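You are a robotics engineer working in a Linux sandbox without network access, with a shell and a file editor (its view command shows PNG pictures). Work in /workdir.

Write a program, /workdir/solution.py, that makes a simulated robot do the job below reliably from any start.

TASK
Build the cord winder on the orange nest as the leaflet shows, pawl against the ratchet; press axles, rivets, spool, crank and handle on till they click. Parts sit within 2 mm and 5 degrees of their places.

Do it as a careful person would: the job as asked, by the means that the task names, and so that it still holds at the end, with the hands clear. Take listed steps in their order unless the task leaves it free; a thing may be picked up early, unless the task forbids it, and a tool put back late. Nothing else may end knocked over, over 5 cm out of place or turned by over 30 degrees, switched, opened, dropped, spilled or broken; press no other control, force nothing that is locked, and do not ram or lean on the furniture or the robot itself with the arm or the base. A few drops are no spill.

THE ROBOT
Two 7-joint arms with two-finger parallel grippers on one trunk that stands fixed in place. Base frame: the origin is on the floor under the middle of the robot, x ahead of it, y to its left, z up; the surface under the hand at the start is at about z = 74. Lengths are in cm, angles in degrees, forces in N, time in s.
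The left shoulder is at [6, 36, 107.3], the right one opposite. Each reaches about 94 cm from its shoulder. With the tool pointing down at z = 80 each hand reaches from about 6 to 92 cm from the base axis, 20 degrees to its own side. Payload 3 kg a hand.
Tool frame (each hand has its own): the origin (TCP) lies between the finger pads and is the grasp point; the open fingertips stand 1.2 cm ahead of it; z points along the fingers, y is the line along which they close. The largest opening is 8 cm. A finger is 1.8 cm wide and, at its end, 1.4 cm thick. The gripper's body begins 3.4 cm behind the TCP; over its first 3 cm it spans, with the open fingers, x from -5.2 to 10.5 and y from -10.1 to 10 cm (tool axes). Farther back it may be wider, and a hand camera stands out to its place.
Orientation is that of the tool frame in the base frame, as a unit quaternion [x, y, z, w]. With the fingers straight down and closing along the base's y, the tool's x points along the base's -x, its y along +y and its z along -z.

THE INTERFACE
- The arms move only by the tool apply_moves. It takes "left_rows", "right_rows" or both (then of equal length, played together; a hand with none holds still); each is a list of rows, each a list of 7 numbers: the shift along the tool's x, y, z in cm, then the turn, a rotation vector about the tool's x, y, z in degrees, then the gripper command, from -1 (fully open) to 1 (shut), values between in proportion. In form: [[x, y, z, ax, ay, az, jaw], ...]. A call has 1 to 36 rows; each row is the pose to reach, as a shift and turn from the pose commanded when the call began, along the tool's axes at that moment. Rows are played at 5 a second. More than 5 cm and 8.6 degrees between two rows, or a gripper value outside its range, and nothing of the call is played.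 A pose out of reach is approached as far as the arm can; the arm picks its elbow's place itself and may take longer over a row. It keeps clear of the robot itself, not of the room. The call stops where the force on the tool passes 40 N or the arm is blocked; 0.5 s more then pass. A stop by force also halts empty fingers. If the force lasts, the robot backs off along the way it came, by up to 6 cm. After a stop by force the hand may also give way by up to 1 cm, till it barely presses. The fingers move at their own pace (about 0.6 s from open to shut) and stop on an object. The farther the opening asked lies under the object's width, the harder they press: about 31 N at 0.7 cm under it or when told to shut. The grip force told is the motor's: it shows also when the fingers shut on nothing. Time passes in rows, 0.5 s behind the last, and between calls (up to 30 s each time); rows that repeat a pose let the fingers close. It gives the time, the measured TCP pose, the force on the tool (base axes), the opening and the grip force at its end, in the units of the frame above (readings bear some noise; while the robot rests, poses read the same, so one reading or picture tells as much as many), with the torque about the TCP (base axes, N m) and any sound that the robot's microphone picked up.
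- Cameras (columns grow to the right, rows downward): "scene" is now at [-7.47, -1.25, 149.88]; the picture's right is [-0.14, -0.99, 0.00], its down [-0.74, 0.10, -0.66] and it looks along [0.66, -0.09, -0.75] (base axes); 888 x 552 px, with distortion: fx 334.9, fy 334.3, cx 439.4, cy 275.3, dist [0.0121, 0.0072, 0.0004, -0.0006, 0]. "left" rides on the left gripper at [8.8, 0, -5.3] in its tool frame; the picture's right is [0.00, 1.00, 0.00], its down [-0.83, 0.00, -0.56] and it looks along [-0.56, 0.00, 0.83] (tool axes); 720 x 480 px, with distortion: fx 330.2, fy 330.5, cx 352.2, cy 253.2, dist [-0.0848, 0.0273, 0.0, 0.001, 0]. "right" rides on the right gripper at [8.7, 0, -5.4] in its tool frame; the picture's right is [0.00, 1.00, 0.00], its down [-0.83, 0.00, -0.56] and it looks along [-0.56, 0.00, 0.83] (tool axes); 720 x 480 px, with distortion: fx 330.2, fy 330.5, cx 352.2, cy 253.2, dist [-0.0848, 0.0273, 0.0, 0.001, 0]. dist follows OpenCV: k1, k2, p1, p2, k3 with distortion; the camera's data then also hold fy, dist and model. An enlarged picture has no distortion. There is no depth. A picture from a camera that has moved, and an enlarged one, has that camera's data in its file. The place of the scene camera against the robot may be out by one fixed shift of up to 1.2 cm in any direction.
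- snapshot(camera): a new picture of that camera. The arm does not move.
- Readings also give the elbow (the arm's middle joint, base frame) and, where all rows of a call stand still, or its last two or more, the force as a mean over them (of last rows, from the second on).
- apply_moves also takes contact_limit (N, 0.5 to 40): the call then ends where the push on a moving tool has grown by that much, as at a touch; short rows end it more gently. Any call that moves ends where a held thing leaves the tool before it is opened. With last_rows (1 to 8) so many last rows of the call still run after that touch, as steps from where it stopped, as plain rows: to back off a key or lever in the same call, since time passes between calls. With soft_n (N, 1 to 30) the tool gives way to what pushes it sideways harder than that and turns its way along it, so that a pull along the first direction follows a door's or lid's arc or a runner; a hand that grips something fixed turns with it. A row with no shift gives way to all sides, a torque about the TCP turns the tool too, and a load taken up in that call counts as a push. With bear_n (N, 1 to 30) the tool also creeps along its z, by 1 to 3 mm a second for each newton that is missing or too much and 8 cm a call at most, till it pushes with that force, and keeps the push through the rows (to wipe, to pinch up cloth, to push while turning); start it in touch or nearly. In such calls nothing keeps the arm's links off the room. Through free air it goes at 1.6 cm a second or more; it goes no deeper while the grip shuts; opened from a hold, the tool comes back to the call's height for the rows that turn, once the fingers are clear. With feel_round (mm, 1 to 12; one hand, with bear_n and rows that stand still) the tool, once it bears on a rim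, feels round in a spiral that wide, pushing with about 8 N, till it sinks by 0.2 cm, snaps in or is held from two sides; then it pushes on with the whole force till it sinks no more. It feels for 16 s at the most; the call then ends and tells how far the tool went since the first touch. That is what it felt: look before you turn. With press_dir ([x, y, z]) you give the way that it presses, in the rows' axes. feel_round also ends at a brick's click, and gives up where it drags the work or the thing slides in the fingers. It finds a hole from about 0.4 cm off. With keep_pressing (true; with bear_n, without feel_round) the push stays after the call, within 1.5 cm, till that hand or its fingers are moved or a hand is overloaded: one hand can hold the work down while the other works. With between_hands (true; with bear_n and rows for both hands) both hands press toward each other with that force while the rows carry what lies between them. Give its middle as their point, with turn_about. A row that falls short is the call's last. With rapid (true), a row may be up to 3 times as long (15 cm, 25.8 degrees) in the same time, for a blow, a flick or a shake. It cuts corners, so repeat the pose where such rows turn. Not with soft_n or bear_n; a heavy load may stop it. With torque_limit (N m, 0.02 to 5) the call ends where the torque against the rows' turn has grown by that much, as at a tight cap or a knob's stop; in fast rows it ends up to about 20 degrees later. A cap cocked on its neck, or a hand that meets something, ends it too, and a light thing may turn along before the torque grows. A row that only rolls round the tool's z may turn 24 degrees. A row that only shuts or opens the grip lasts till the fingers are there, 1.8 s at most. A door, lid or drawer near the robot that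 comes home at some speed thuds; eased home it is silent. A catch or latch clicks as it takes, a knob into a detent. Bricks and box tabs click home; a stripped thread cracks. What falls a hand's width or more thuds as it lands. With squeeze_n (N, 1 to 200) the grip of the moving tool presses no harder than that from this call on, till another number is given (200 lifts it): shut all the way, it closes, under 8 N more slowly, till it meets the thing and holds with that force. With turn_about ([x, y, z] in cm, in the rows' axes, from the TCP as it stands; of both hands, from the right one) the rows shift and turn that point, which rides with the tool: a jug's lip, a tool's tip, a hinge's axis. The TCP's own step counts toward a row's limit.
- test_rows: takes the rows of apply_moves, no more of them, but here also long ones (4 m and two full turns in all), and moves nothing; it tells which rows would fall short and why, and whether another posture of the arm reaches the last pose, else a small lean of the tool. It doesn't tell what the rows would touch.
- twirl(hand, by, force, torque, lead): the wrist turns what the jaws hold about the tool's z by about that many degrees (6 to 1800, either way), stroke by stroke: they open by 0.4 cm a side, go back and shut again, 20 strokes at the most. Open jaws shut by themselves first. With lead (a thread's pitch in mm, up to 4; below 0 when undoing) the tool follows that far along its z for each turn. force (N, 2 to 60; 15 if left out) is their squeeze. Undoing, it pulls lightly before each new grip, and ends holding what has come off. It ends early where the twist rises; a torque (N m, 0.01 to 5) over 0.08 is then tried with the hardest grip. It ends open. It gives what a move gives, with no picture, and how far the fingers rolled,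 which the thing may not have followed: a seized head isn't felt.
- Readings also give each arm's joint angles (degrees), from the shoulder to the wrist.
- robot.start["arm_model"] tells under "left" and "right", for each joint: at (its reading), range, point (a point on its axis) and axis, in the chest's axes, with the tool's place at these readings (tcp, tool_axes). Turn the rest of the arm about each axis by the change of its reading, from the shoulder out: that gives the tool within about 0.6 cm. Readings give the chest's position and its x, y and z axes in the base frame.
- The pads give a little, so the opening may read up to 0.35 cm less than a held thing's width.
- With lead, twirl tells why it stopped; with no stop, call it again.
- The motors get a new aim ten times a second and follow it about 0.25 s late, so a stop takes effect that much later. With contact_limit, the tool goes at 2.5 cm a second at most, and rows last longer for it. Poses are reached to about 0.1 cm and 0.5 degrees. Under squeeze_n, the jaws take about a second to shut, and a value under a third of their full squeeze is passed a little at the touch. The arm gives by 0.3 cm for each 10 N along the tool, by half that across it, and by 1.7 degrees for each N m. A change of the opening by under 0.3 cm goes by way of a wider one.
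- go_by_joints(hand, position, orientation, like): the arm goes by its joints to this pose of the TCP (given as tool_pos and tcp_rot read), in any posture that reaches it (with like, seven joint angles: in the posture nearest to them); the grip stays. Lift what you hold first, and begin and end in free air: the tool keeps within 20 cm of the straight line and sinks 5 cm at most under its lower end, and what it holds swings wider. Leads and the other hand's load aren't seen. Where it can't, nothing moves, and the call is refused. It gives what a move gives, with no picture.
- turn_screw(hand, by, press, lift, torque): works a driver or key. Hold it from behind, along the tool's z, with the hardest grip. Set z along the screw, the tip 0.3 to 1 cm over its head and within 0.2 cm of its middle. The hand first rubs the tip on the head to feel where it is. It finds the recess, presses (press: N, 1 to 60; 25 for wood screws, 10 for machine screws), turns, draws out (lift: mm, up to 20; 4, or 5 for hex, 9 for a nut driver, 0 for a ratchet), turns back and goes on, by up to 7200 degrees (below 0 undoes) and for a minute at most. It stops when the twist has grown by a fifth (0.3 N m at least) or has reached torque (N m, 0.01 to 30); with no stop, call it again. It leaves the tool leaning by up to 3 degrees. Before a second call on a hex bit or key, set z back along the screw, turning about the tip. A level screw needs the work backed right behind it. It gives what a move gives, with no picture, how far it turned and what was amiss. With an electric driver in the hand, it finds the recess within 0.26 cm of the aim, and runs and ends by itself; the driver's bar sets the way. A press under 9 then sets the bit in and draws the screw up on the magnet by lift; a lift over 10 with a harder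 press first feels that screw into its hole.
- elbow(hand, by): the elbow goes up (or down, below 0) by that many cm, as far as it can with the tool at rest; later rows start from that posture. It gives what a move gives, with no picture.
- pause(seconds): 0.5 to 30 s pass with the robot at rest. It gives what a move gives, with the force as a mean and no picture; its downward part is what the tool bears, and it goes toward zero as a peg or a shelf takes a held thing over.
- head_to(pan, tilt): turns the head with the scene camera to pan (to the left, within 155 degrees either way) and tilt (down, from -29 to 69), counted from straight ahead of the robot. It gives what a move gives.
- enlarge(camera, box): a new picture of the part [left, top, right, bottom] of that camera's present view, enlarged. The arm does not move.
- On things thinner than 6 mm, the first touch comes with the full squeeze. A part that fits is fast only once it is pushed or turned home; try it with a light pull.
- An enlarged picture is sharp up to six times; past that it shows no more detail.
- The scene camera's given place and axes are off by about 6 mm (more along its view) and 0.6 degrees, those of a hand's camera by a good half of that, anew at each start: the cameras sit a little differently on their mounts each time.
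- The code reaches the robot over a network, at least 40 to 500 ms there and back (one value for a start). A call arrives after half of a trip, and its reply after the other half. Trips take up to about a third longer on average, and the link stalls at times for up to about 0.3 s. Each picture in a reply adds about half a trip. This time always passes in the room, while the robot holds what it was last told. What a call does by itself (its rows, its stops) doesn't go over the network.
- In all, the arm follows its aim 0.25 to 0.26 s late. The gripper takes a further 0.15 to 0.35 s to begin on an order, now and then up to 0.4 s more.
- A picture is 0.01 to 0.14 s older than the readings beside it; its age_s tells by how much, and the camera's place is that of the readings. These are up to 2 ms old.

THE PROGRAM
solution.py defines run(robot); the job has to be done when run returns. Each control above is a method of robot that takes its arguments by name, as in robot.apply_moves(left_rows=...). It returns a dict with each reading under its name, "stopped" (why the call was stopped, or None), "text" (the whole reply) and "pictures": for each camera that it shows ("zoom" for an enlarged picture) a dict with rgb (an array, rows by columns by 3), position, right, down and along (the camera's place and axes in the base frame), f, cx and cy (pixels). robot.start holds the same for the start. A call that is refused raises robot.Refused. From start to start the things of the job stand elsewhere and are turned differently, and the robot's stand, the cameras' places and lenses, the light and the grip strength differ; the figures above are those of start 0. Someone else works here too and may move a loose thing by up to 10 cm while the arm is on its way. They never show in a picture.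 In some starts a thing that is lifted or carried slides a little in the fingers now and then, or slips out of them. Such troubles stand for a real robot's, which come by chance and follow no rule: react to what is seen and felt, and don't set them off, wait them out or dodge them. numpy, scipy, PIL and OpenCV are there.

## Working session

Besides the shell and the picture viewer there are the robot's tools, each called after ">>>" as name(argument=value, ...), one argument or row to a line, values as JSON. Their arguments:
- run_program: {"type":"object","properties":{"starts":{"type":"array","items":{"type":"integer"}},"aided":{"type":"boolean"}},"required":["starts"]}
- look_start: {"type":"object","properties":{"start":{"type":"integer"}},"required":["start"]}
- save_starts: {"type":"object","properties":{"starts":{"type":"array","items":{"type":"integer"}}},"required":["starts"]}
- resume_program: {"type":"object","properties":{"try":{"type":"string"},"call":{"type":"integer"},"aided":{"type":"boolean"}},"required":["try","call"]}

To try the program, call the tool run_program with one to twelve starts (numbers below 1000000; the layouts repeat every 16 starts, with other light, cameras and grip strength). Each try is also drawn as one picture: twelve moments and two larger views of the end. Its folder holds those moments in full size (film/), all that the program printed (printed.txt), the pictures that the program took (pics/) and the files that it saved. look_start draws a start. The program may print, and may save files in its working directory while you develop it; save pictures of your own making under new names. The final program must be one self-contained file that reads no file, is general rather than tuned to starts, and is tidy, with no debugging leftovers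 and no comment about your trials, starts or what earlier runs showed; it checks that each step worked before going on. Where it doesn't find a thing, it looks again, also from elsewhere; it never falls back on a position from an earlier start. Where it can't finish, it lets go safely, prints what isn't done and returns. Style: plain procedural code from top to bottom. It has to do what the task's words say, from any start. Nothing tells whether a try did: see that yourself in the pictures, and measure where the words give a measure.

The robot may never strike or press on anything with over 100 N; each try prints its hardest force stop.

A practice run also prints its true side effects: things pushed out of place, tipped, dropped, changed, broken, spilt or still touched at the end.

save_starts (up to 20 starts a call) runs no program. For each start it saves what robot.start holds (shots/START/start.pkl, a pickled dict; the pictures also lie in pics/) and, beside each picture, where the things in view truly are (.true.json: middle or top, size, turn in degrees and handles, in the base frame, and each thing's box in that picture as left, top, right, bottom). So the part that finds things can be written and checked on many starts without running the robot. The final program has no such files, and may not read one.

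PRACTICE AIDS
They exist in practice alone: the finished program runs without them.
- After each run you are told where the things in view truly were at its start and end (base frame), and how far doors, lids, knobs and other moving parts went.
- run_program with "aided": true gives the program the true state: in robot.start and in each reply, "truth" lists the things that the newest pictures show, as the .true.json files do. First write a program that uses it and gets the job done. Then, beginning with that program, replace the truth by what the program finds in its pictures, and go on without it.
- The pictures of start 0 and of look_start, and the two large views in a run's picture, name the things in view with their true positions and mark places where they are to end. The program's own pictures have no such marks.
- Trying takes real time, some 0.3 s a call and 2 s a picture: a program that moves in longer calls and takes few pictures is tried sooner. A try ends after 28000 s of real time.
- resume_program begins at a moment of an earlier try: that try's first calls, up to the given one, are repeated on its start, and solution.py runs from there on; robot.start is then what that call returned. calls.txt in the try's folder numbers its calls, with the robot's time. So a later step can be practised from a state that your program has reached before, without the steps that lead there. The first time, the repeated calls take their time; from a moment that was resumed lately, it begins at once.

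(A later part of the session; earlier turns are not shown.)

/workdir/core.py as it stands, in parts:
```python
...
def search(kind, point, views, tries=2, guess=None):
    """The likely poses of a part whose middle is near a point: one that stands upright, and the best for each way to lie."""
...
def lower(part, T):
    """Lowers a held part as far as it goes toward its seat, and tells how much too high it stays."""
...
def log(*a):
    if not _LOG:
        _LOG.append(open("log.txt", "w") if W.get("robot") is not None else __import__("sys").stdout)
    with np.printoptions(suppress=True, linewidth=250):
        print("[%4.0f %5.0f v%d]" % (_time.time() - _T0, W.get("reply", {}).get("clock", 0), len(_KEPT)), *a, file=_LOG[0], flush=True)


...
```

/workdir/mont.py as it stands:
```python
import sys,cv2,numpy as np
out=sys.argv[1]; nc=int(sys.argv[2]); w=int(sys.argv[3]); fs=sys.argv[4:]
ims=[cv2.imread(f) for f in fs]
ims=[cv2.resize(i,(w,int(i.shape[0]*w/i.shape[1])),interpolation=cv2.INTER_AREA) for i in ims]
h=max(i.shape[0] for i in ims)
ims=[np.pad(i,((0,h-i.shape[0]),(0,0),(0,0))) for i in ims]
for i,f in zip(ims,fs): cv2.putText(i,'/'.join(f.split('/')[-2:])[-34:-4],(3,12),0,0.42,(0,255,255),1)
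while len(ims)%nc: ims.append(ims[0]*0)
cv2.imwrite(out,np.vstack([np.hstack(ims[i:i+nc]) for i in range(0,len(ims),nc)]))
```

>>> run_program(
  starts=[66,67,71,73,65,77],
  aided=true,
)

```text
start 66: the program ran to its end; ended at 2369 s after 1514 calls; force stops 0; side effects: none; picture: runs/029_start66/film.png
truly, at the start (base frame, cm): white gear case middle [81.6, 10.4, 75.7], turned -80.0 degrees; clear gear cover middle [82.8, -11.1, 75.3], turned -91.0 degrees; blue drive gear middle [77.5, -28.4, 75.8], turned 3.0 degrees; green idler gear middle [47.6, -1.5, 74.6], turned 2.0 degrees; yellow ratchet gear middle [69.7, -24.9, 77.0], turned -119.0 degrees; long black pawl middle [69.9, 26.7, 75.9], turned 27.0 degrees; brass spacer middle [49.6, 5.2, 74.4], turned 135.0 degrees; brass spacer middle [52.9, -7.6, 74.4], turned 3.0 degrees; steel axle middle [50.0, 26.2, 75.7], turned 10.0 degrees; steel axle middle [57.4, 1.4, 75.7], turned -7.0 degrees; steel axle middle [56.1, 10.5, 75.7], turned 115.0 degrees; steel axle middle [79.9, 25.8, 75.7], turned -81.0 degrees; black push rivet middle [60.4, -10.7, 74.9], turned 154.0 degrees; black push rivet middle [56.4, 4.7, 74.9], turned 4.0 degrees; black push rivet middle [87.4, 32.8, 74.9], turned -176.0 degrees; black push rivet middle [46.4, 3.6, 74.9], turned 83.0 degrees
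truly, at the end (base frame, cm): white gear case middle [64.0, 1.6, 76.9], turned -90.0 degrees; clear gear cover middle [64.0, 1.6, 77.6], turned -90.0 degrees; blue drive gear middle [64.0, 6.0, 78.2], turned 7.0 degrees; green idler gear middle [64.0, 2.8, 77.0], turned -6.0 degrees; yellow ratchet gear middle [64.0, -0.2, 78.2], turned -89.0 degrees; long black pawl middle [64.0, -2.6, 77.0], turned -89.0 degrees; brass spacer middle [64.0, 2.8, 78.1], turned -164.0 degrees; brass spacer middle [63.2, -3.0, 78.1], turned 1.0 degrees; steel axle middle [64.0, -0.2, 77.3], turned -19.0 degrees; steel axle middle [64.0, 6.0, 77.3], turned -19.0 degrees; steel axle middle [64.0, 2.8, 77.3], turned 101.0 degrees; steel axle middle [63.2, -3.0, 77.3], turned -111.0 degrees; black push rivet middle [65.9, -5.4, 78.9], turned 124.0 degrees; black push rivet middle [65.9, 8.6, 78.9], turned -71.0 degrees; black push rivet middle [62.1, -5.4, 78.9], turned -176.0 degrees; black push rivet middle [62.1, 8.6, 78.8], turned 126.0 degrees
ALL DONE

start 67: the program ran to its end; ended at 2746 s after 1633 calls; force stops 0; side effects: none; picture: runs/029_start67/film.png
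truly, at the start (base frame, cm): white gear case middle [75.1, 7.1, 75.7], turned -91.0 degrees; clear gear cover middle [73.1, -17.8, 75.3], turned -81.0 degrees; blue drive gear middle [49.2, -2.8, 75.8], turned -63.0 degrees; green idler gear middle [60.8, -1.8, 75.8], turned 25.0 degrees; yellow ratchet gear middle [58.1, -15.5, 76.5], turned -3.0 degrees; long black pawl middle [65.2, 20.0, 75.9], turned 102.0 degrees; brass spacer middle [57.0, -8.6, 75.6], turned -15.0 degrees; brass spacer middle [47.0, -17.0, 74.4], turned -168.0 degrees; steel axle middle [77.4, 17.4, 75.7], turned -16.0 degrees; steel axle middle [48.6, 32.9, 75.7], turned 93.0 degrees; steel axle middle [38.7, 18.3, 75.7], turned -6.0 degrees; steel axle middle [63.7, 8.2, 75.7], turned -113.0 degrees; black push rivet middle [77.7, 30.8, 74.9], turned 31.0 degrees; black push rivet middle [71.7, 22.5, 74.9], turned -136.0 degrees; black push rivet middle [49.9, 13.2, 74.9], turned 115.0 degrees; black push rivet middle [68.5, -2.2, 74.9], turned -80.0 degrees
truly, at the end (base frame, cm): white gear case middle [59.0, -3.5, 76.9], turned -90.0 degrees; clear gear cover middle [59.0, -3.5, 77.6], turned -90.0 degrees; blue drive gear middle [59.0, 0.9, 78.2], turned -80.0 degrees; green idler gear middle [59.1, -2.3, 77.1], turned 35.0 degrees; yellow ratchet gear middle [59.0, -5.4, 78.2], turned -91.0 degrees; long black pawl middle [59.1, -7.7, 77.1], turned -90.0 degrees; brass spacer middle [59.0, -2.3, 78.1], turned 31.0 degrees; brass spacer middle [58.2, -8.1, 78.1], turned -171.0 degrees; steel axle middle [59.1, -2.3, 77.3], turned -30.0 degrees; steel axle middle [58.2, -8.1, 77.3], turned 45.0 degrees; steel axle middle [59.0, -5.3, 77.3], turned -21.0 degrees; steel axle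 middle [59.0, 0.9, 77.3], turned -108.0 degrees; black push rivet middle [57.1, -10.5, 78.9], turned 30.0 degrees; black push rivet middle [57.2, 3.5, 78.8], turned 132.0 degrees; black push rivet middle [60.9, -10.5, 78.9], turned 20.0 degrees; black push rivet middle [61.0, 3.5, 78.9], turned -36.0 degrees
ALL DONE

start 71: the program ran to its end; ended at 2750 s after 1828 calls; force stops 0; side effects: none; picture: runs/029_start71/film.png
truly, at the start (base frame, cm): white gear case middle [76.5, 8.7, 75.7], turned -87.0 degrees; clear gear cover middle [74.4, -22.1, 75.3], turned -99.0 degrees; blue drive gear middle [57.8, -39.1, 77.0], turned -48.0 degrees; green idler gear middle [59.2, -13.7, 75.8], turned -84.0 degrees; yellow ratchet gear middle [58.8, -6.6, 77.0], turned -3.0 degrees; long black pawl middle [61.1, 25.9, 74.7], turned 95.0 degrees; brass spacer middle [44.5, 21.4, 74.4], turned 139.0 degrees; brass spacer middle [57.3, 13.4, 75.6], turned 8.0 degrees; steel axle middle [76.6, 27.2, 75.7], turned 76.0 degrees; steel axle middle [48.1, -6.4, 75.7], turned 24.0 degrees; steel axle middle [72.2, 10.8, 74.9], turned 95.0 degrees; steel axle middle [59.0, 2.4, 75.7], turned -72.0 degrees; black push rivet middle [63.2, 4.2, 74.9], turned -37.0 degrees; black push rivet middle [52.4, -3.6, 74.9], turned 107.0 degrees; black push rivet middle [48.7, -13.9, 74.9], turned 68.0 degrees; black push rivet middle [65.3, -5.2, 74.9], turned 110.0 degrees
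truly, at the end (base frame, cm): white gear case middle [59.0, -8.5, 76.9], turned -90.0 degrees; clear gear cover middle [59.0, -8.5, 77.6], turned -90.0 degrees; blue drive gear middle [59.1, -4.1, 78.2], turned -4.0 degrees; green idler gear middle [59.1, -7.3, 77.0], turned -35.0 degrees; yellow ratchet gear middle [59.0, -10.3, 78.2], turned -92.0 degrees; long black pawl middle [59.0, -12.7, 77.0], turned -90.0 degrees; brass spacer middle [58.2, -13.1, 78.1], turned 90.0 degrees; brass spacer middle [59.1, -7.3, 78.1], turned -10.0 degrees; steel axle middle [58.2, -13.1, 77.3], turned 32.0 degrees; steel axle middle [59.1, -7.3, 77.3], turned 25.0 degrees; steel axle middle [59.0, -10.3, 77.3], turned -1.0 degrees; steel axle middle [59.1, -4.1, 77.3], turned -56.0 degrees; black push rivet middle [57.2, -1.5, 78.9], turned 5.0 degrees; black push rivet middle [57.1, -15.5, 78.8], turned 143.0 degrees; black push rivet middle [60.9, -15.5, 78.9], turned 68.0 degrees; black push rivet middle [61.0, -1.5, 78.9], turned -163.0 degrees
ALL DONE

start 73: the program ran to its end; ended at 3883 s after 2373 calls; force stops 0; side effects: none; picture: runs/029_start73/film.png
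truly, at the start (base frame, cm): white gear case middle [81.0, 1.5, 75.7], turned -90.0 degrees; clear gear cover middle [80.2, -16.2, 75.3], turned -88.0 degrees; blue drive gear middle [68.2, -22.4, 77.0], turned -88.0 degrees; green idler gear middle [53.1, -23.2, 74.6], turned -80.0 degrees; yellow ratchet gear middle [64.9, -4.0, 77.0], turned 78.0 degrees; long black pawl middle [67.9, 13.1, 75.9], turned 170.0 degrees; brass spacer middle [69.9, -10.2, 74.4], turned -130.0 degrees; brass spacer middle [73.9, -5.2, 74.4], turned -148.0 degrees; steel axle middle [77.3, 14.8, 75.7], turned 91.0 degrees; steel axle middle [43.0, 6.7, 75.7], turned 41.0 degrees; steel axle middle [67.4, 3.2, 74.4], turned 0.0 degrees; steel axle middle [73.8, -8.5, 75.7], turned 128.0 degrees; black push rivet middle [55.7, 27.3, 74.9], turned 152.0 degrees; black push rivet middle [52.1, 12.4, 74.9], turned 113.0 degrees; black push rivet middle [61.0, 2.2, 74.9], turned -166.0 degrees; black push rivet middle [79.8, 18.1, 74.9], turned -100.0 degrees
truly, at the end (base frame, cm): white gear case middle [64.0, -8.5, 76.9], turned -90.0 degrees; clear gear cover middle [63.9, -8.4, 77.6], turned -90.0 degrees; blue drive gear middle [63.9, -4.1, 78.2], turned -17.0 degrees; green idler gear middle [63.9, -7.2, 77.0], turned -36.0 degrees; yellow ratchet gear middle [63.9, -10.3, 78.3], turned 93.0 degrees; long black pawl middle [64.0, -12.7, 77.0], turned -90.0 degrees; brass spacer middle [63.9, -7.3, 78.1], turned -9.0 degrees; brass spacer middle [63.1, -13.1, 78.1], turned 135.0 degrees; steel axle middle [63.2, -13.1, 77.3], turned 76.0 degrees; steel axle middle [64.0, -7.3, 77.3], turned 29.0 degrees; steel axle middle [63.9, -10.3, 77.3], turned 136.0 degrees; steel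 axle middle [63.9, -4.1, 77.3], turned 161.0 degrees; black push rivet middle [62.1, -15.5, 78.9], turned 91.0 degrees; black push rivet middle [65.8, -1.5, 78.9], turned 103.0 degrees; black push rivet middle [65.9, -15.5, 78.9], turned -161.0 degrees; black push rivet middle [62.0, -1.5, 78.9], turned -88.0 degrees
ALL DONE

start 65: the program ran to its end; ended at 2612 s after 1606 calls; force stops 0; side effects: none; picture: runs/029_start65/film.png
truly, at the start (base frame, cm): white gear case middle [75.0, 9.9, 75.7], turned -86.0 degrees; clear gear cover middle [77.7, -8.1, 75.3], turned 90.0 degrees; blue drive gear middle [47.7, 5.0, 75.8], turned -37.0 degrees; green idler gear middle [60.8, -2.0, 75.8], turned 148.0 degrees; yellow ratchet gear middle [63.7, -20.6, 77.0], turned -158.0 degrees; long black pawl middle [61.0, 24.0, 75.9], turned -151.0 degrees; brass spacer middle [67.4, 18.6, 75.6], turned -145.0 degrees; brass spacer middle [57.0, 5.0, 75.6], turned 134.0 degrees; steel axle middle [67.3, 10.5, 75.7], turned 162.0 degrees; steel axle middle [77.5, 24.9, 75.7], turned 161.0 degrees; steel axle middle [66.4, -10.2, 75.7], turned -86.0 degrees; steel axle middle [71.2, 36.6, 75.7], turned 49.0 degrees; black push rivet middle [79.4, 30.4, 74.9], turned -12.0 degrees; black push rivet middle [62.4, -9.5, 74.9], turned 75.0 degrees; black push rivet middle [66.7, 7.2, 74.9], turned 75.0 degrees; black push rivet middle [45.4, 14.2, 74.9], turned -169.0 degrees
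truly, at the end (base frame, cm): white gear case middle [59.1, 1.5, 76.9], turned -91.0 degrees; clear gear cover middle [59.1, 1.5, 77.6], turned -91.0 degrees; blue drive gear middle [59.2, 5.9, 78.2], turned -41.0 degrees; green idler gear middle [59.1, 2.7, 77.0], turned 144.0 degrees; yellow ratchet gear middle [59.1, -0.3, 78.2], turned -90.0 degrees; long black pawl middle [59.1, -2.7, 77.0], turned -91.0 degrees; brass spacer middle [58.2, -3.1, 78.1], turned -163.0 degrees; brass spacer middle [59.1, 2.7, 78.1], turned 120.0 degrees; steel axle middle [59.2, 5.9, 77.3], turned 146.0 degrees; steel axle middle [59.1, -0.3, 77.3], turned 114.0 degrees; steel axle middle [59.1, 2.7, 77.3], turned -85.0 degrees; steel axle middle [58.2, -3.1, 77.3], turned 9.0 degrees; black push rivet middle [57.1, -5.5, 78.9], turned -12.0 degrees; black push rivet middle [60.9, -5.5, 78.8], turned 60.0 degrees; black push rivet middle [61.1, 8.5, 78.9], turned -151.0 degrees; black push rivet middle [57.3, 8.5, 78.9], turned -145.0 degrees
ALL DONE

start 77: the program ran to its end; ended at 2554 s after 1645 calls; force stops 0; side effects: none; picture: runs/029_start77/film.png
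truly, at the start (base frame, cm): white gear case middle [84.9, 15.7, 75.7], turned 78.0 degrees; clear gear cover middle [87.5, -13.9, 75.3], turned -86.0 degrees; blue drive gear middle [59.5, -1.9, 75.8], turned 1.0 degrees; green idler gear middle [67.9, -8.3, 75.8], turned 20.0 degrees; yellow ratchet gear middle [76.1, -41.6, 75.8], turned 65.0 degrees; long black pawl middle [50.8, 12.8, 74.7], turned -38.0 degrees; brass spacer middle [74.3, 23.6, 75.6], turned 164.0 degrees; brass spacer middle [73.0, 28.5, 74.6], turned 0.0 degrees; steel axle middle [60.9, 18.7, 75.7], turned 48.0 degrees; steel axle middle [76.4, -7.5, 75.7], turned 101.0 degrees; steel axle middle [80.5, -4.7, 75.7], turned 149.0 degrees; steel axle middle [67.0, 31.7, 75.7], turned -130.0 degrees; black push rivet middle [80.6, -8.1, 74.9], turned -54.0 degrees; black push rivet middle [55.5, 32.5, 74.9], turned 80.0 degrees; black push rivet middle [58.8, -16.4, 74.9], turned 123.0 degrees; black push rivet middle [70.5, 9.1, 74.9], turned 97.0 degrees
truly, at the end (base frame, cm): white gear case middle [69.0, -3.4, 76.9], turned -90.0 degrees; clear gear cover middle [69.0, -3.4, 77.6], turned -90.0 degrees; blue drive gear middle [69.0, 1.0, 78.3], turned -20.0 degrees; green idler gear middle [69.0, -2.2, 77.1], turned 120.0 degrees; yellow ratchet gear middle [69.1, -5.2, 78.3], turned 89.0 degrees; long black pawl middle [69.1, -7.6, 77.1], turned -89.0 degrees; brass spacer middle [69.0, -2.2, 78.1], turned 78.0 degrees; brass spacer middle [68.2, -8.0, 78.1], turned -26.0 degrees; steel axle middle [69.0, -5.2, 77.3], turned -57.0 degrees; steel axle middle [69.0, 1.0, 77.3], turned 172.0 degrees; steel axle middle [69.0, -2.2, 77.3], turned 118.0 degrees; steel axle middle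 [68.2, -8.0, 77.3], turned -131.0 degrees; black push rivet middle [70.9, -10.4, 78.9], turned -84.0 degrees; black push rivet middle [67.1, -10.4, 78.9], turned -5.0 degrees; black push rivet middle [67.1, 3.6, 78.8], turned -161.0 degrees; black push rivet middle [70.9, 3.6, 78.9], turned 101.0 degrees
ALL DONE
```

```bash
cd /workdir && cat > brief.py <<'EOF'
import re,glob,sys
for d in sorted(glob.glob('runs/%03d_*'%int(sys.argv[1]))):
    out=[]
    for l in open(d+'/log.txt'):
        l=l[l.index(']')+2:].strip() if ']' in l else l.strip()
        w=l.split()
        if not w: continue
        if w[0]=='PICK': out.append(w[1]+':'+w[2][0])
        elif w[0]=='LOWER': out.append('L%s%s'%(w[2],'+' if w[3]=='True' else ''))
        elif w[0]=='SITS' and w[1] in('crank','pawl'): out.append('yaw'+re.search(r'\] (\S+)',l)[1])
        elif w[0]=='CHECKPOINT': out.append('|')
        elif w[0]=='TROUBLE': out.append('!!'+l[16:70])
        elif w[0]=='LOCATE' and float(w[2])<0.55: out.append('?%s%s'%(w[1],w[2]))
        elif w[0]=='FOUND' and 'MISSING' in l: out.append('MISSING:'+','.join(w[i-1] for i in range(len(w)) if w[i]=='MISSING'))
        elif w[0]=='FOUND': out.append('found')
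        elif w[0] in('HANDOVER','DRAG','PUSH','SET','REFUSED'): out.append(w[0].lower())
    print(d[5:],' '.join(out)); print()
EOF
python3 brief.py 29; python3 mont.py pics/a.png 3 520 $(for s in 66 67 71 73 65 77; do ls runs/029_start$s/pics/*zoom.png | sort -t/ -k4 -n | tail -2 | head -1; done)
```

```text
029_start65 found spacer:l set green:r set case:l set case:r L0.08 | axle:l L-0.03+ | axle:r L-0.03+ | axle:l L-0.04+ | axle:l L-0.04+ | blue:l L0.34 push | yellow:r L-0.09 | pawl:l L-0.06 yaw0.5 | green:l L-0.01 | yaw1.1 yaw7.8 spacer:l L-0.06 | spacer:l L-0.18 | drag cover:r L0.03 | rivet:l handover L0.01+ | rivet:r L0.01+ | rivet:l L-0.09+ | rivet:l L0.03+ | crank:r crank:r set crank:l L0.01+ yaw0.5 | spool:r L-0.07+ | handle:r L-0.06+ |

029_start66 found spool:r set case:l set case:l L0.0 | axle:l L-0.02+ | axle:l L0.0+ | axle:l L-0.0+ | axle:l L-0.01+ | blue:r L-0.05 | yellow:r L-0.06 | pawl:l L-0.07 yaw1.7 | green:l L-0.05 | yaw0.3 yaw7.7 spacer:l L-0.06 | spacer:r L-0.02 | drag ?cover0.49 found ?cover0.46 found cover:r L-0.03 | rivet:l L-0.01+ | rivet:r L0.0+ | rivet:l L0.03+ | rivet:l L0.02+ | crank:r L-0.02+ yaw-0.1 | spool:l L-0.04+ | handle:l L-0.03+ |

029_start67 found green:r set spacer:r set case:l set case:r L-0.02 | axle:l L-0.01+ | axle:l L-0.01+ | axle:l L-0.04+ | axle:l L0.03+ | blue:l L-0.07 | yellow:r L-0.05 | pawl:l L-0.0 yaw-0.1 | ?green0.02 MISSING:green found green:r L-0.07 | yaw-0.3 yaw6.9 spacer:r L0.03 | spacer:r L-0.05 | cover:r L0.34 push | rivet:r L-0.01+ | rivet:r L-0.07+ | rivet:l !!'the rivet slipped out of the fingers') found rivet:l handover L-0.03+ | rivet:l L0.04+ | crank:r L-0.03+ yaw-0.4 | spool:r L-0.07+ | handle:l L-0.07+ |

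029_start71 found ?yellow0.28 found yellow:r set green:r set case:l set case:r L0.03 | axle:r L-0.05+ | axle:r L-0.04+ | axle:l handover L0.06+ | axle:l L-0.05+ | blue:r L-0.06 | yellow:r L-0.06 | drag drag ?pawl0.02 MISSING:pawl found drag ?pawl0.18 MISSING:pawl found pawl:l !!'the pawl slipped out of the fingers') MISSING:pawl found pawl:l L-0.07 yaw0.7 | green:r L-0.05 | yaw1.1 yaw2.8 spacer:l L-0.07 | spacer:l L-0.06 | cover:r L-0.03 | rivet:r L0.0+ | rivet:r L0.02+ | rivet:r !!'the rivet slipped out of the fingers') found rivet:r L0.14+ | rivet:r L0.03+ | crank:r L-0.03+ yaw-0.4 | spool:r L-0.03+ | handle:r L0.02+ |

029_start73 found ?yellow0.02 found yellow:r set case:l set case:r L0.04 | rivet:l set drag drag ?axle0.3 found drag ?axle0.44 drag drag axle:r L-0.02+ | ?axle0.01 found drag drag drag ?axle0.52 drag ?axle0.53 !!'the axle cannot be gripped where it lies') drag ?axle0.33 found drag ?axle0.07 axle:r L0.05+ | found drag ?axle0.11 found drag ?axle0.21 axle:r ?axle0.4 axle:r ?axle0.37 axle:r ?axle0.35 axle:r ?axle0.36 axle:r ?axle0.37 axle:r ?axle0.36 axle:r ?axle0.36 axle:r axle:l handover L0.0+ | axle:l L-0.0+ | blue:r L-0.06 | yellow:r L2.57 L-0.03 | pawl:l L-0.04 yaw1.5 | green:r L-0.09 | yaw0.2 yaw5.6 spacer:r L0.04 | spacer:r L-0.06 | drag cover:r L0.01 | rivet:l L-0.01+ | rivet:l handover L0.02+ | rivet:l L-0.02+ | rivet:l L0.01+ | crank:r set crank:r L0.01+ yaw-1.0 | spool:r L-0.02+ | handle:r L-0.05+ |

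029_start77 found green:r set spool:l set case:l set case:r L-0.02 | axle:r L-0.05+ | axle:r L-0.01+ | axle:l L-0.08+ | axle:l L-0.07+ | blue:r L-0.06 | yellow:r L-0.08 | pawl:r L0.02 yaw4.4 | green:r L-0.09 | yaw2.8 yaw2.2 spacer:l L-0.02 | spacer:l handover set spacer:r set spacer:r L-0.07 | drag drag cover:r L0.01 | rivet:l L0.96 L-0.01+ | rivet:r L0.06+ | rivet:r L-0.02+ | rivet:l L-0.01+ | crank:r L-0.02+ yaw0.8 | ?spool0.01 MISSING:spool found spool:r L-0.02+ | handle:l L-0.04+ |
```

View /workdir/pics/a.png

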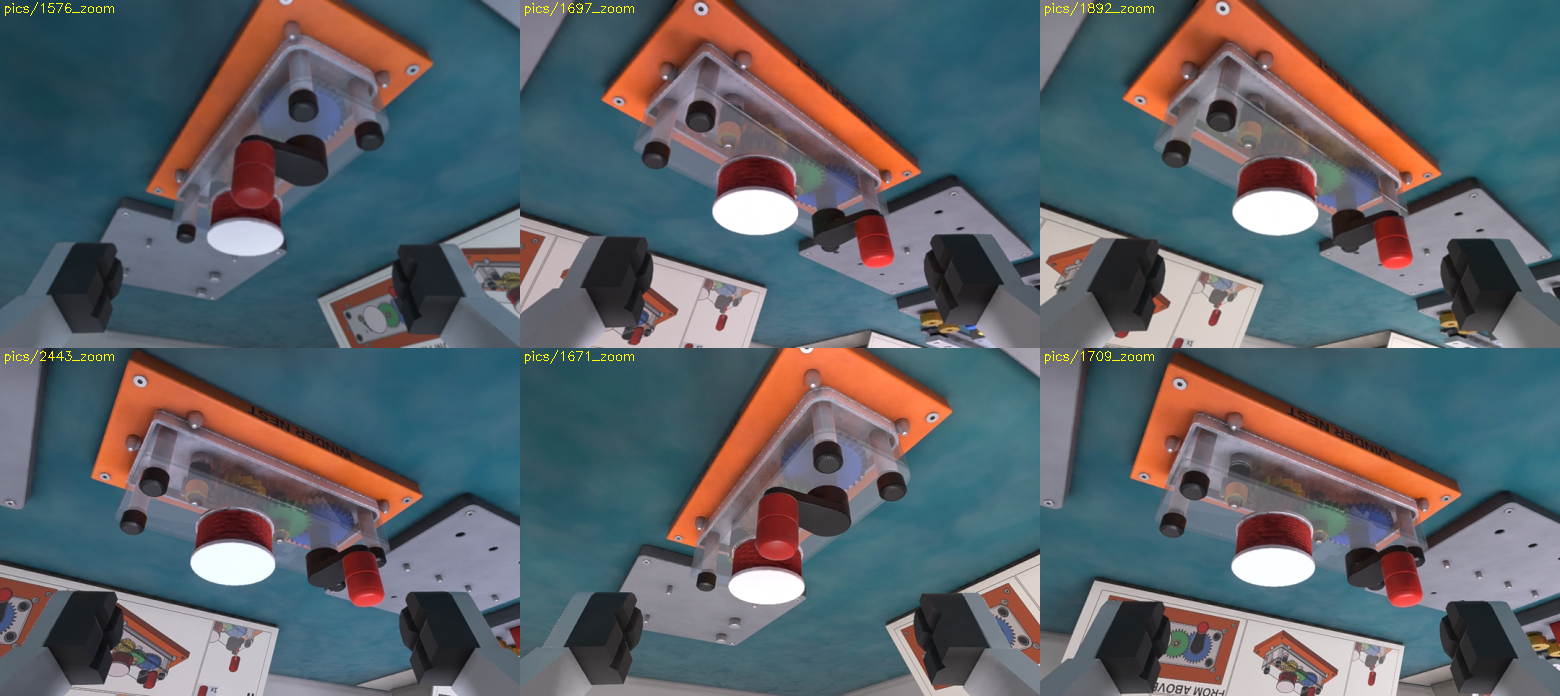

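```bash
cd /workdir && awk '/CHECKPOINT s0/{f=1} /CHECKPOINT s3/{exit} f' runs/029_start73/log.txt | grep "LOCATE\|PICK\|DRAG\|SET DOWN\|TROUBLE\|still there\|CHECKP\|HANDOVER" | cut -c1-175 | sed 's/  */ /g'
```

```text
[ 434 519 v73] CHECKPOINT s0 call 315
[ 444 540 v76] LOCATE axle 0.77 [67.99 1.57 74.59] 96 TRUTH d [ 0. -0.03 0.02] tilt 95.9/96 yaw 110.3/0.0
[ 459 560 v79] LOCATE rivet 0.9 [61.03 2.17 75.86] 180 TRUTH d [ 0.03 -0.03 0.01] tilt 180.0/180 yaw -90.0/-166.0
[ 460 560 v79] PICK rivet left cost 14.94 w 0.44 lean 15 tip [ 0.27 -0. 0.61]
[ 464 568 v80] still there rivet 0.9 0.97
[ 475 588 v82] SET DOWN rivet 12.96 [43.4 -6.9 76.4]
[ 493 621 v85] LOCATE axle 0.76 [68. 1.59 74.59] 96 TRUTH d [ 0. -0.02 0.02] tilt 95.9/96 yaw 110.6/0.0
[ 496 621 v85] DRAG axle 12.0 [ 1. -0. 0.] left [64.8 3. 75.9] [-0. -0. -1.]
[ 513 662 v88] LOCATE axle 0.61 [69.11 1.64 74.59] 96 TRUTH d [ 0.16 -0.29 0.02] tilt 95.9/96 yaw 120.1/-149.0
[ 518 662 v88] DRAG axle 14.8 [-1. 0. 0.] left [71.1 3.8 75.6] [-0. -0. -1.]
[ 535 702 v91] LOCATE axle 0.3 [64.72 3.07 73.96] 0 TRUTH d [-0.98 0.47 1.17] tilt 0.0/96 yaw -90.0/61.0
[ 557 747 v97] LOCATE axle 0.78 [67.2 1.69 74.59] 96 TRUTH d [ 0.05 -0.02 -0.08] tilt 95.9/96 yaw 148.3/61.0
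[ 560 747 v97] DRAG axle 12.7 [ 1. -0. 0.] left [62.4 3.1 75.9] [-0. -0. -1.]
[ 576 786 v100] LOCATE axle 0.44 [66.05 2.5 74.51] 92 TRUTH d [ 1.61 -0.89 0.05] tilt 92.0/96 yaw -23.7/60.0
[ 578 786 v100] DRAG axle 2.2 [-0.87 0.5 0. ] left [71.8 1.6 75.6] [-0. -0. -1.]
[ 595 826 v103] LOCATE axle 0.73 [67.48 1.78 74.59] 96 TRUTH d [ 0.01 -0.06 0.02] tilt 95.9/96 yaw 149.5/60.0
[ 598 826 v103] DRAG axle 12.0 [-1. 0. 0.] right [69.4 3.1 76. ] [ 0. 0.21 -0.98]
[ 621 879 v106] LOCATE axle 0.87 [73.77 -8.5 73.96] 0 TRUTH d [-0.03 0. -0.03] tilt 0.0/0 yaw -90.0/128.0
[ 622 879 v106] PICK axle right cost 0.54 w 0.6 lean 0 tip [-0. 0. 1.15]
[ 625 887 v107] still there axle 0.91 0.98
[ 663 953 v112] CHECKPOINT s1 call 578
[ 674 975 v115] LOCATE axle 0.01 [53.74 2.3 73.96] 0 TRUTH d [-5.06 1.7 1.27] tilt 0.0/96 yaw -90.0/-177.0
[ 695 1019 v121] LOCATE axle 0.77 [58.63 2.33 74.59] 96 TRUTH d [-0.06 0.03 0.02] tilt 95.9/96 yaw -86.4/-177.0
[ 697 1019 v121] DRAG axle 11.3 [-0.26 -0.97 0. ] left [58.1 3.9 76. ] [-0.05 -0.2 -0.98]
[ 716 1060 v124] LOCATE axle 0.65 [58.91 -1.97 74.22] 84 TRUTH d [-0. 0.02 -0. ] tilt 83.9/96 yaw -82.9/-174.0
[ 718 1060 v124] DRAG axle 0.8 [-0.5 -0.87 0. ] left [59.2 3.6 75.5] [ 0.05 -0.2 -0.98]
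[ 737 1106 v127] LOCATE axle 0.56 [58.98 -2.16 74.15] 81 TRUTH d [ 0.02 -0.09 0. ] tilt 81.4/96 yaw -81.2/-174.0
[ 739 1106 v127] DRAG axle 0.8 [-0.5 -0.87 0. ] left [58.8 3.5 75.4] [ 0.05 -0.2 -0.98]
[ 759 1151 v130] LOCATE axle 0.52 [59.03 -2.18 74.12] 79 TRUTH d [-0. -0.13 0.03] tilt 79.5/96 yaw -78.7/-174.0
[ 762 1151 v130] DRAG axle 0.8 [-0.5 -0.87 0. ] left [58.8 3.4 75.4] [ 0.05 -0.2 -0.98]
[ 782 1198 v133] LOCATE axle 0.53 [58.91 -2.11 74.18] 89 TRUTH d [-0.07 -0.02 -0.18] tilt 88.7/96 yaw -80.6/-174.0
[ 783 1198 v133] TROUBLE Trouble('the axle cannot be gripped where it lies') 
[ 795 1217 v136] LOCATE axle 0.77 [58.52 1.3 74.59] 96 TRUTH d [0.02 0.01 0.02] tilt 95.9/96 yaw -83.4/-174.0
[ 797 1217 v136] DRAG axle 3.6 [0. 1. 0.] right [57.8 -3.9 75.9] [ 0. -0. -1.]
[ 815 1261 v139] LOCATE axle 0.33 [58.49 0.17 74.22] 66 TRUTH d [-0.04 2.03 0.5 ] tilt 66.5/96 yaw -96.2/-175.0
[ 901 1378 v158] LOCATE axle 0.76 [58.55 1.44 74.59] 96 TRUTH d [0.02 0.05 0.02] tilt 95.9/96 yaw -84.3/-175.0
[ 903 1378 v158] DRAG axle 10.6 [-0.26 -0.97 0. ] left [57.8 3. 75.9] [-0. -0. -1.]
[ 926 1433 v161] LOCATE axle 0.07 [ 55.85 -10.65 73.96] 0 TRUTH d [-2.95 -9.05 1.27] tilt 0.0/96 yaw -90.0/-176.0
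[ 937 1456 v164] LOCATE axle 0.81 [42.99 6.71 73.96] 0 TRUTH d [-0.01 0.01 -0.03] tilt 0.0/0 yaw -90.0/41.0
[ 938 1456 v164] PICK axle right cost 0.45 w 0.6 lean 0 tip [-0. 0. 1.15]
[ 943 1468 v165] still there axle 0.83 0.96
[ 988 1537 v170] CHECKPOINT s2 call 918
[1007 1572 v176] LOCATE axle 0.75 [58.59 0.13 74.59] 96 TRUTH d [-0.05 0.04 0.02] tilt 95.9/96 yaw -84.5/-176.0
[1010 1572 v176] DRAG axle 4.3 [0. 1. 0.] right [57.6 -5. 75.6] [ 0. -0. -1.]
[1030 1618 v179] LOCATE axle 0.11 [59.8 2. 73.77] 70 TRUTH d [ 0.85 2.11 -0.14] tilt 69.7/96 yaw 38.3/-176.0
[1118 1738 v198] LOCATE axle 0.84 [57.23 0.5 74.59] 96 TRUTH d [ 0.06 -0.01 -0.08] tilt 95.9/96 yaw -71.8/-176.0
[1123 1738 v198] DRAG axle 5.0 [-0.5 -0.87 0. ] left [57.8 2.7 75.4] [ 0.05 -0.2 -0.98]
[1145 1791 v201] LOCATE axle 0.21 [54.64 -5.81 74.72] 92 TRUTH d [-1.5 -0.79 0.16] tilt 91.8/96 yaw 55.9/-96.0
[1149 1791 v201] PICK axle right cost 3.5 w 1.1 lean 2 tip [-0.45 0. 0.4 ]
[1153 1802 v202] still there axle 0.26 0.25
[1163 1822 v205] LOCATE axle 0.4 [55.93 -3.51 73.96] 0 TRUTH d [-1.17 0.09 1.17] tilt 0.0/96 yaw -90.0/-96.0
[1163 1822 v205] PICK axle right cost 0.45 w 0.6 lean 0 tip [-0. 0. 1.15]
[1167 1829 v206] still there axle 0.3 0.36
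[1181 1862 v209] LOCATE axle 0.37 [56.15 -3.39 73.96] 0 TRUTH d [-0.95 0.31 1.27] tilt 0.0/96 yaw -90.0/-98.0
[1182 1862 v209] PICK axle right cost 0.45 w 0.6 lean 0 tip [-0. 0. 1.15]
[1185 1869 v210] still there axle 0.25 0.41
[1195 1887 v213] LOCATE axle 0.35 [56.15 -3.41 73.96] 0 TRUTH d [-0.95 0.29 1.27] tilt 0.0/96 yaw -90.0/-98.0
[1196 1887 v213] PICK axle right cost 0.46 w 0.6 lean 0 tip [-0. 0. 1.45]
[1199 1895 v214] still there axle 0.27 0.28
[1209 1913 v217] LOCATE axle 0.36 [56.17 -3.38 73.96] 0 TRUTH d [-0.93 0.32 1.27] tilt 0.0/96 yaw -90.0/-98.0
[1210 1913 v217] PICK axle right cost 0.46 w 0.6 lean 0 tip [-0. -0. 1.35]
[1213 1920 v218] still there axle 0.3 0.3
[1227 1952 v221] LOCATE axle 0.37 [56.18 -3.4 73.96] 0 TRUTH d [-0.92 0.3 1.27] tilt 0.0/96 yaw -90.0/-98.0
[1227 1952 v221] PICK axle right cost 0.46 w 0.6 lean 0 tip [-0. 0. 1.55]
[1231 1961 v222] still there axle 0.26 0.31
[1240 1979 v225] LOCATE axle 0.36 [56.16 -3.4 73.96] 0 TRUTH d [-0.94 0.3 1.27] tilt 0.0/96 yaw -90.0/-98.0
[1241 1979 v225] PICK axle right cost 0.47 w 0.6 lean 0 tip [-0. 0. 1.55]
[1244 1986 v226] still there axle 0.26 0.41
[1259 2020 v229] LOCATE axle 0.36 [56.14 -3.39 73.96] 0 TRUTH d [-0.96 0.31 1.27] tilt 0.0/96 yaw -90.0/-98.0
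[1260 2020 v229] PICK axle right cost 0.47 w 0.6 lean 0 tip [0. 0. 1.15]
[1263 2029 v230] still there axle 0.35 0.45
[1272 2046 v233] LOCATE axle 0.6 [55.11 -3.43 74.38] 87 TRUTH d [-0.3 0.03 0.07] tilt 87.2/96 yaw 171.8/-98.0
[1274 2046 v233] PICK axle left cost 3.83 w 1.1 lean 3 tip [-0.35 0. 0.6 ]
[1279 2060 v234] still there axle 0.61 0.62
[1292 2078 v236] HANDOVER axle 0.99 0.6
```

```bash
cd /workdir && d=runs/029_start73; python3 mont.py pics/a.png 1 1200 $d/o076_near_axle.jpg $d/o088_near_axle.jpg $d/o121_near_axle.jpg $d/o201_near_axle.jpg $d/o209_near_axle.jpg $d/o233_near_axle.jpg 2>&1 | tail -1; ls $d | grep near_axle.jpg | head -5
```

```text
o076_near_axle.jpg
o085_near_axle.jpg
o088_near_axle.jpg
o091_near_axle.jpg
o097_near_axle.jpg
```

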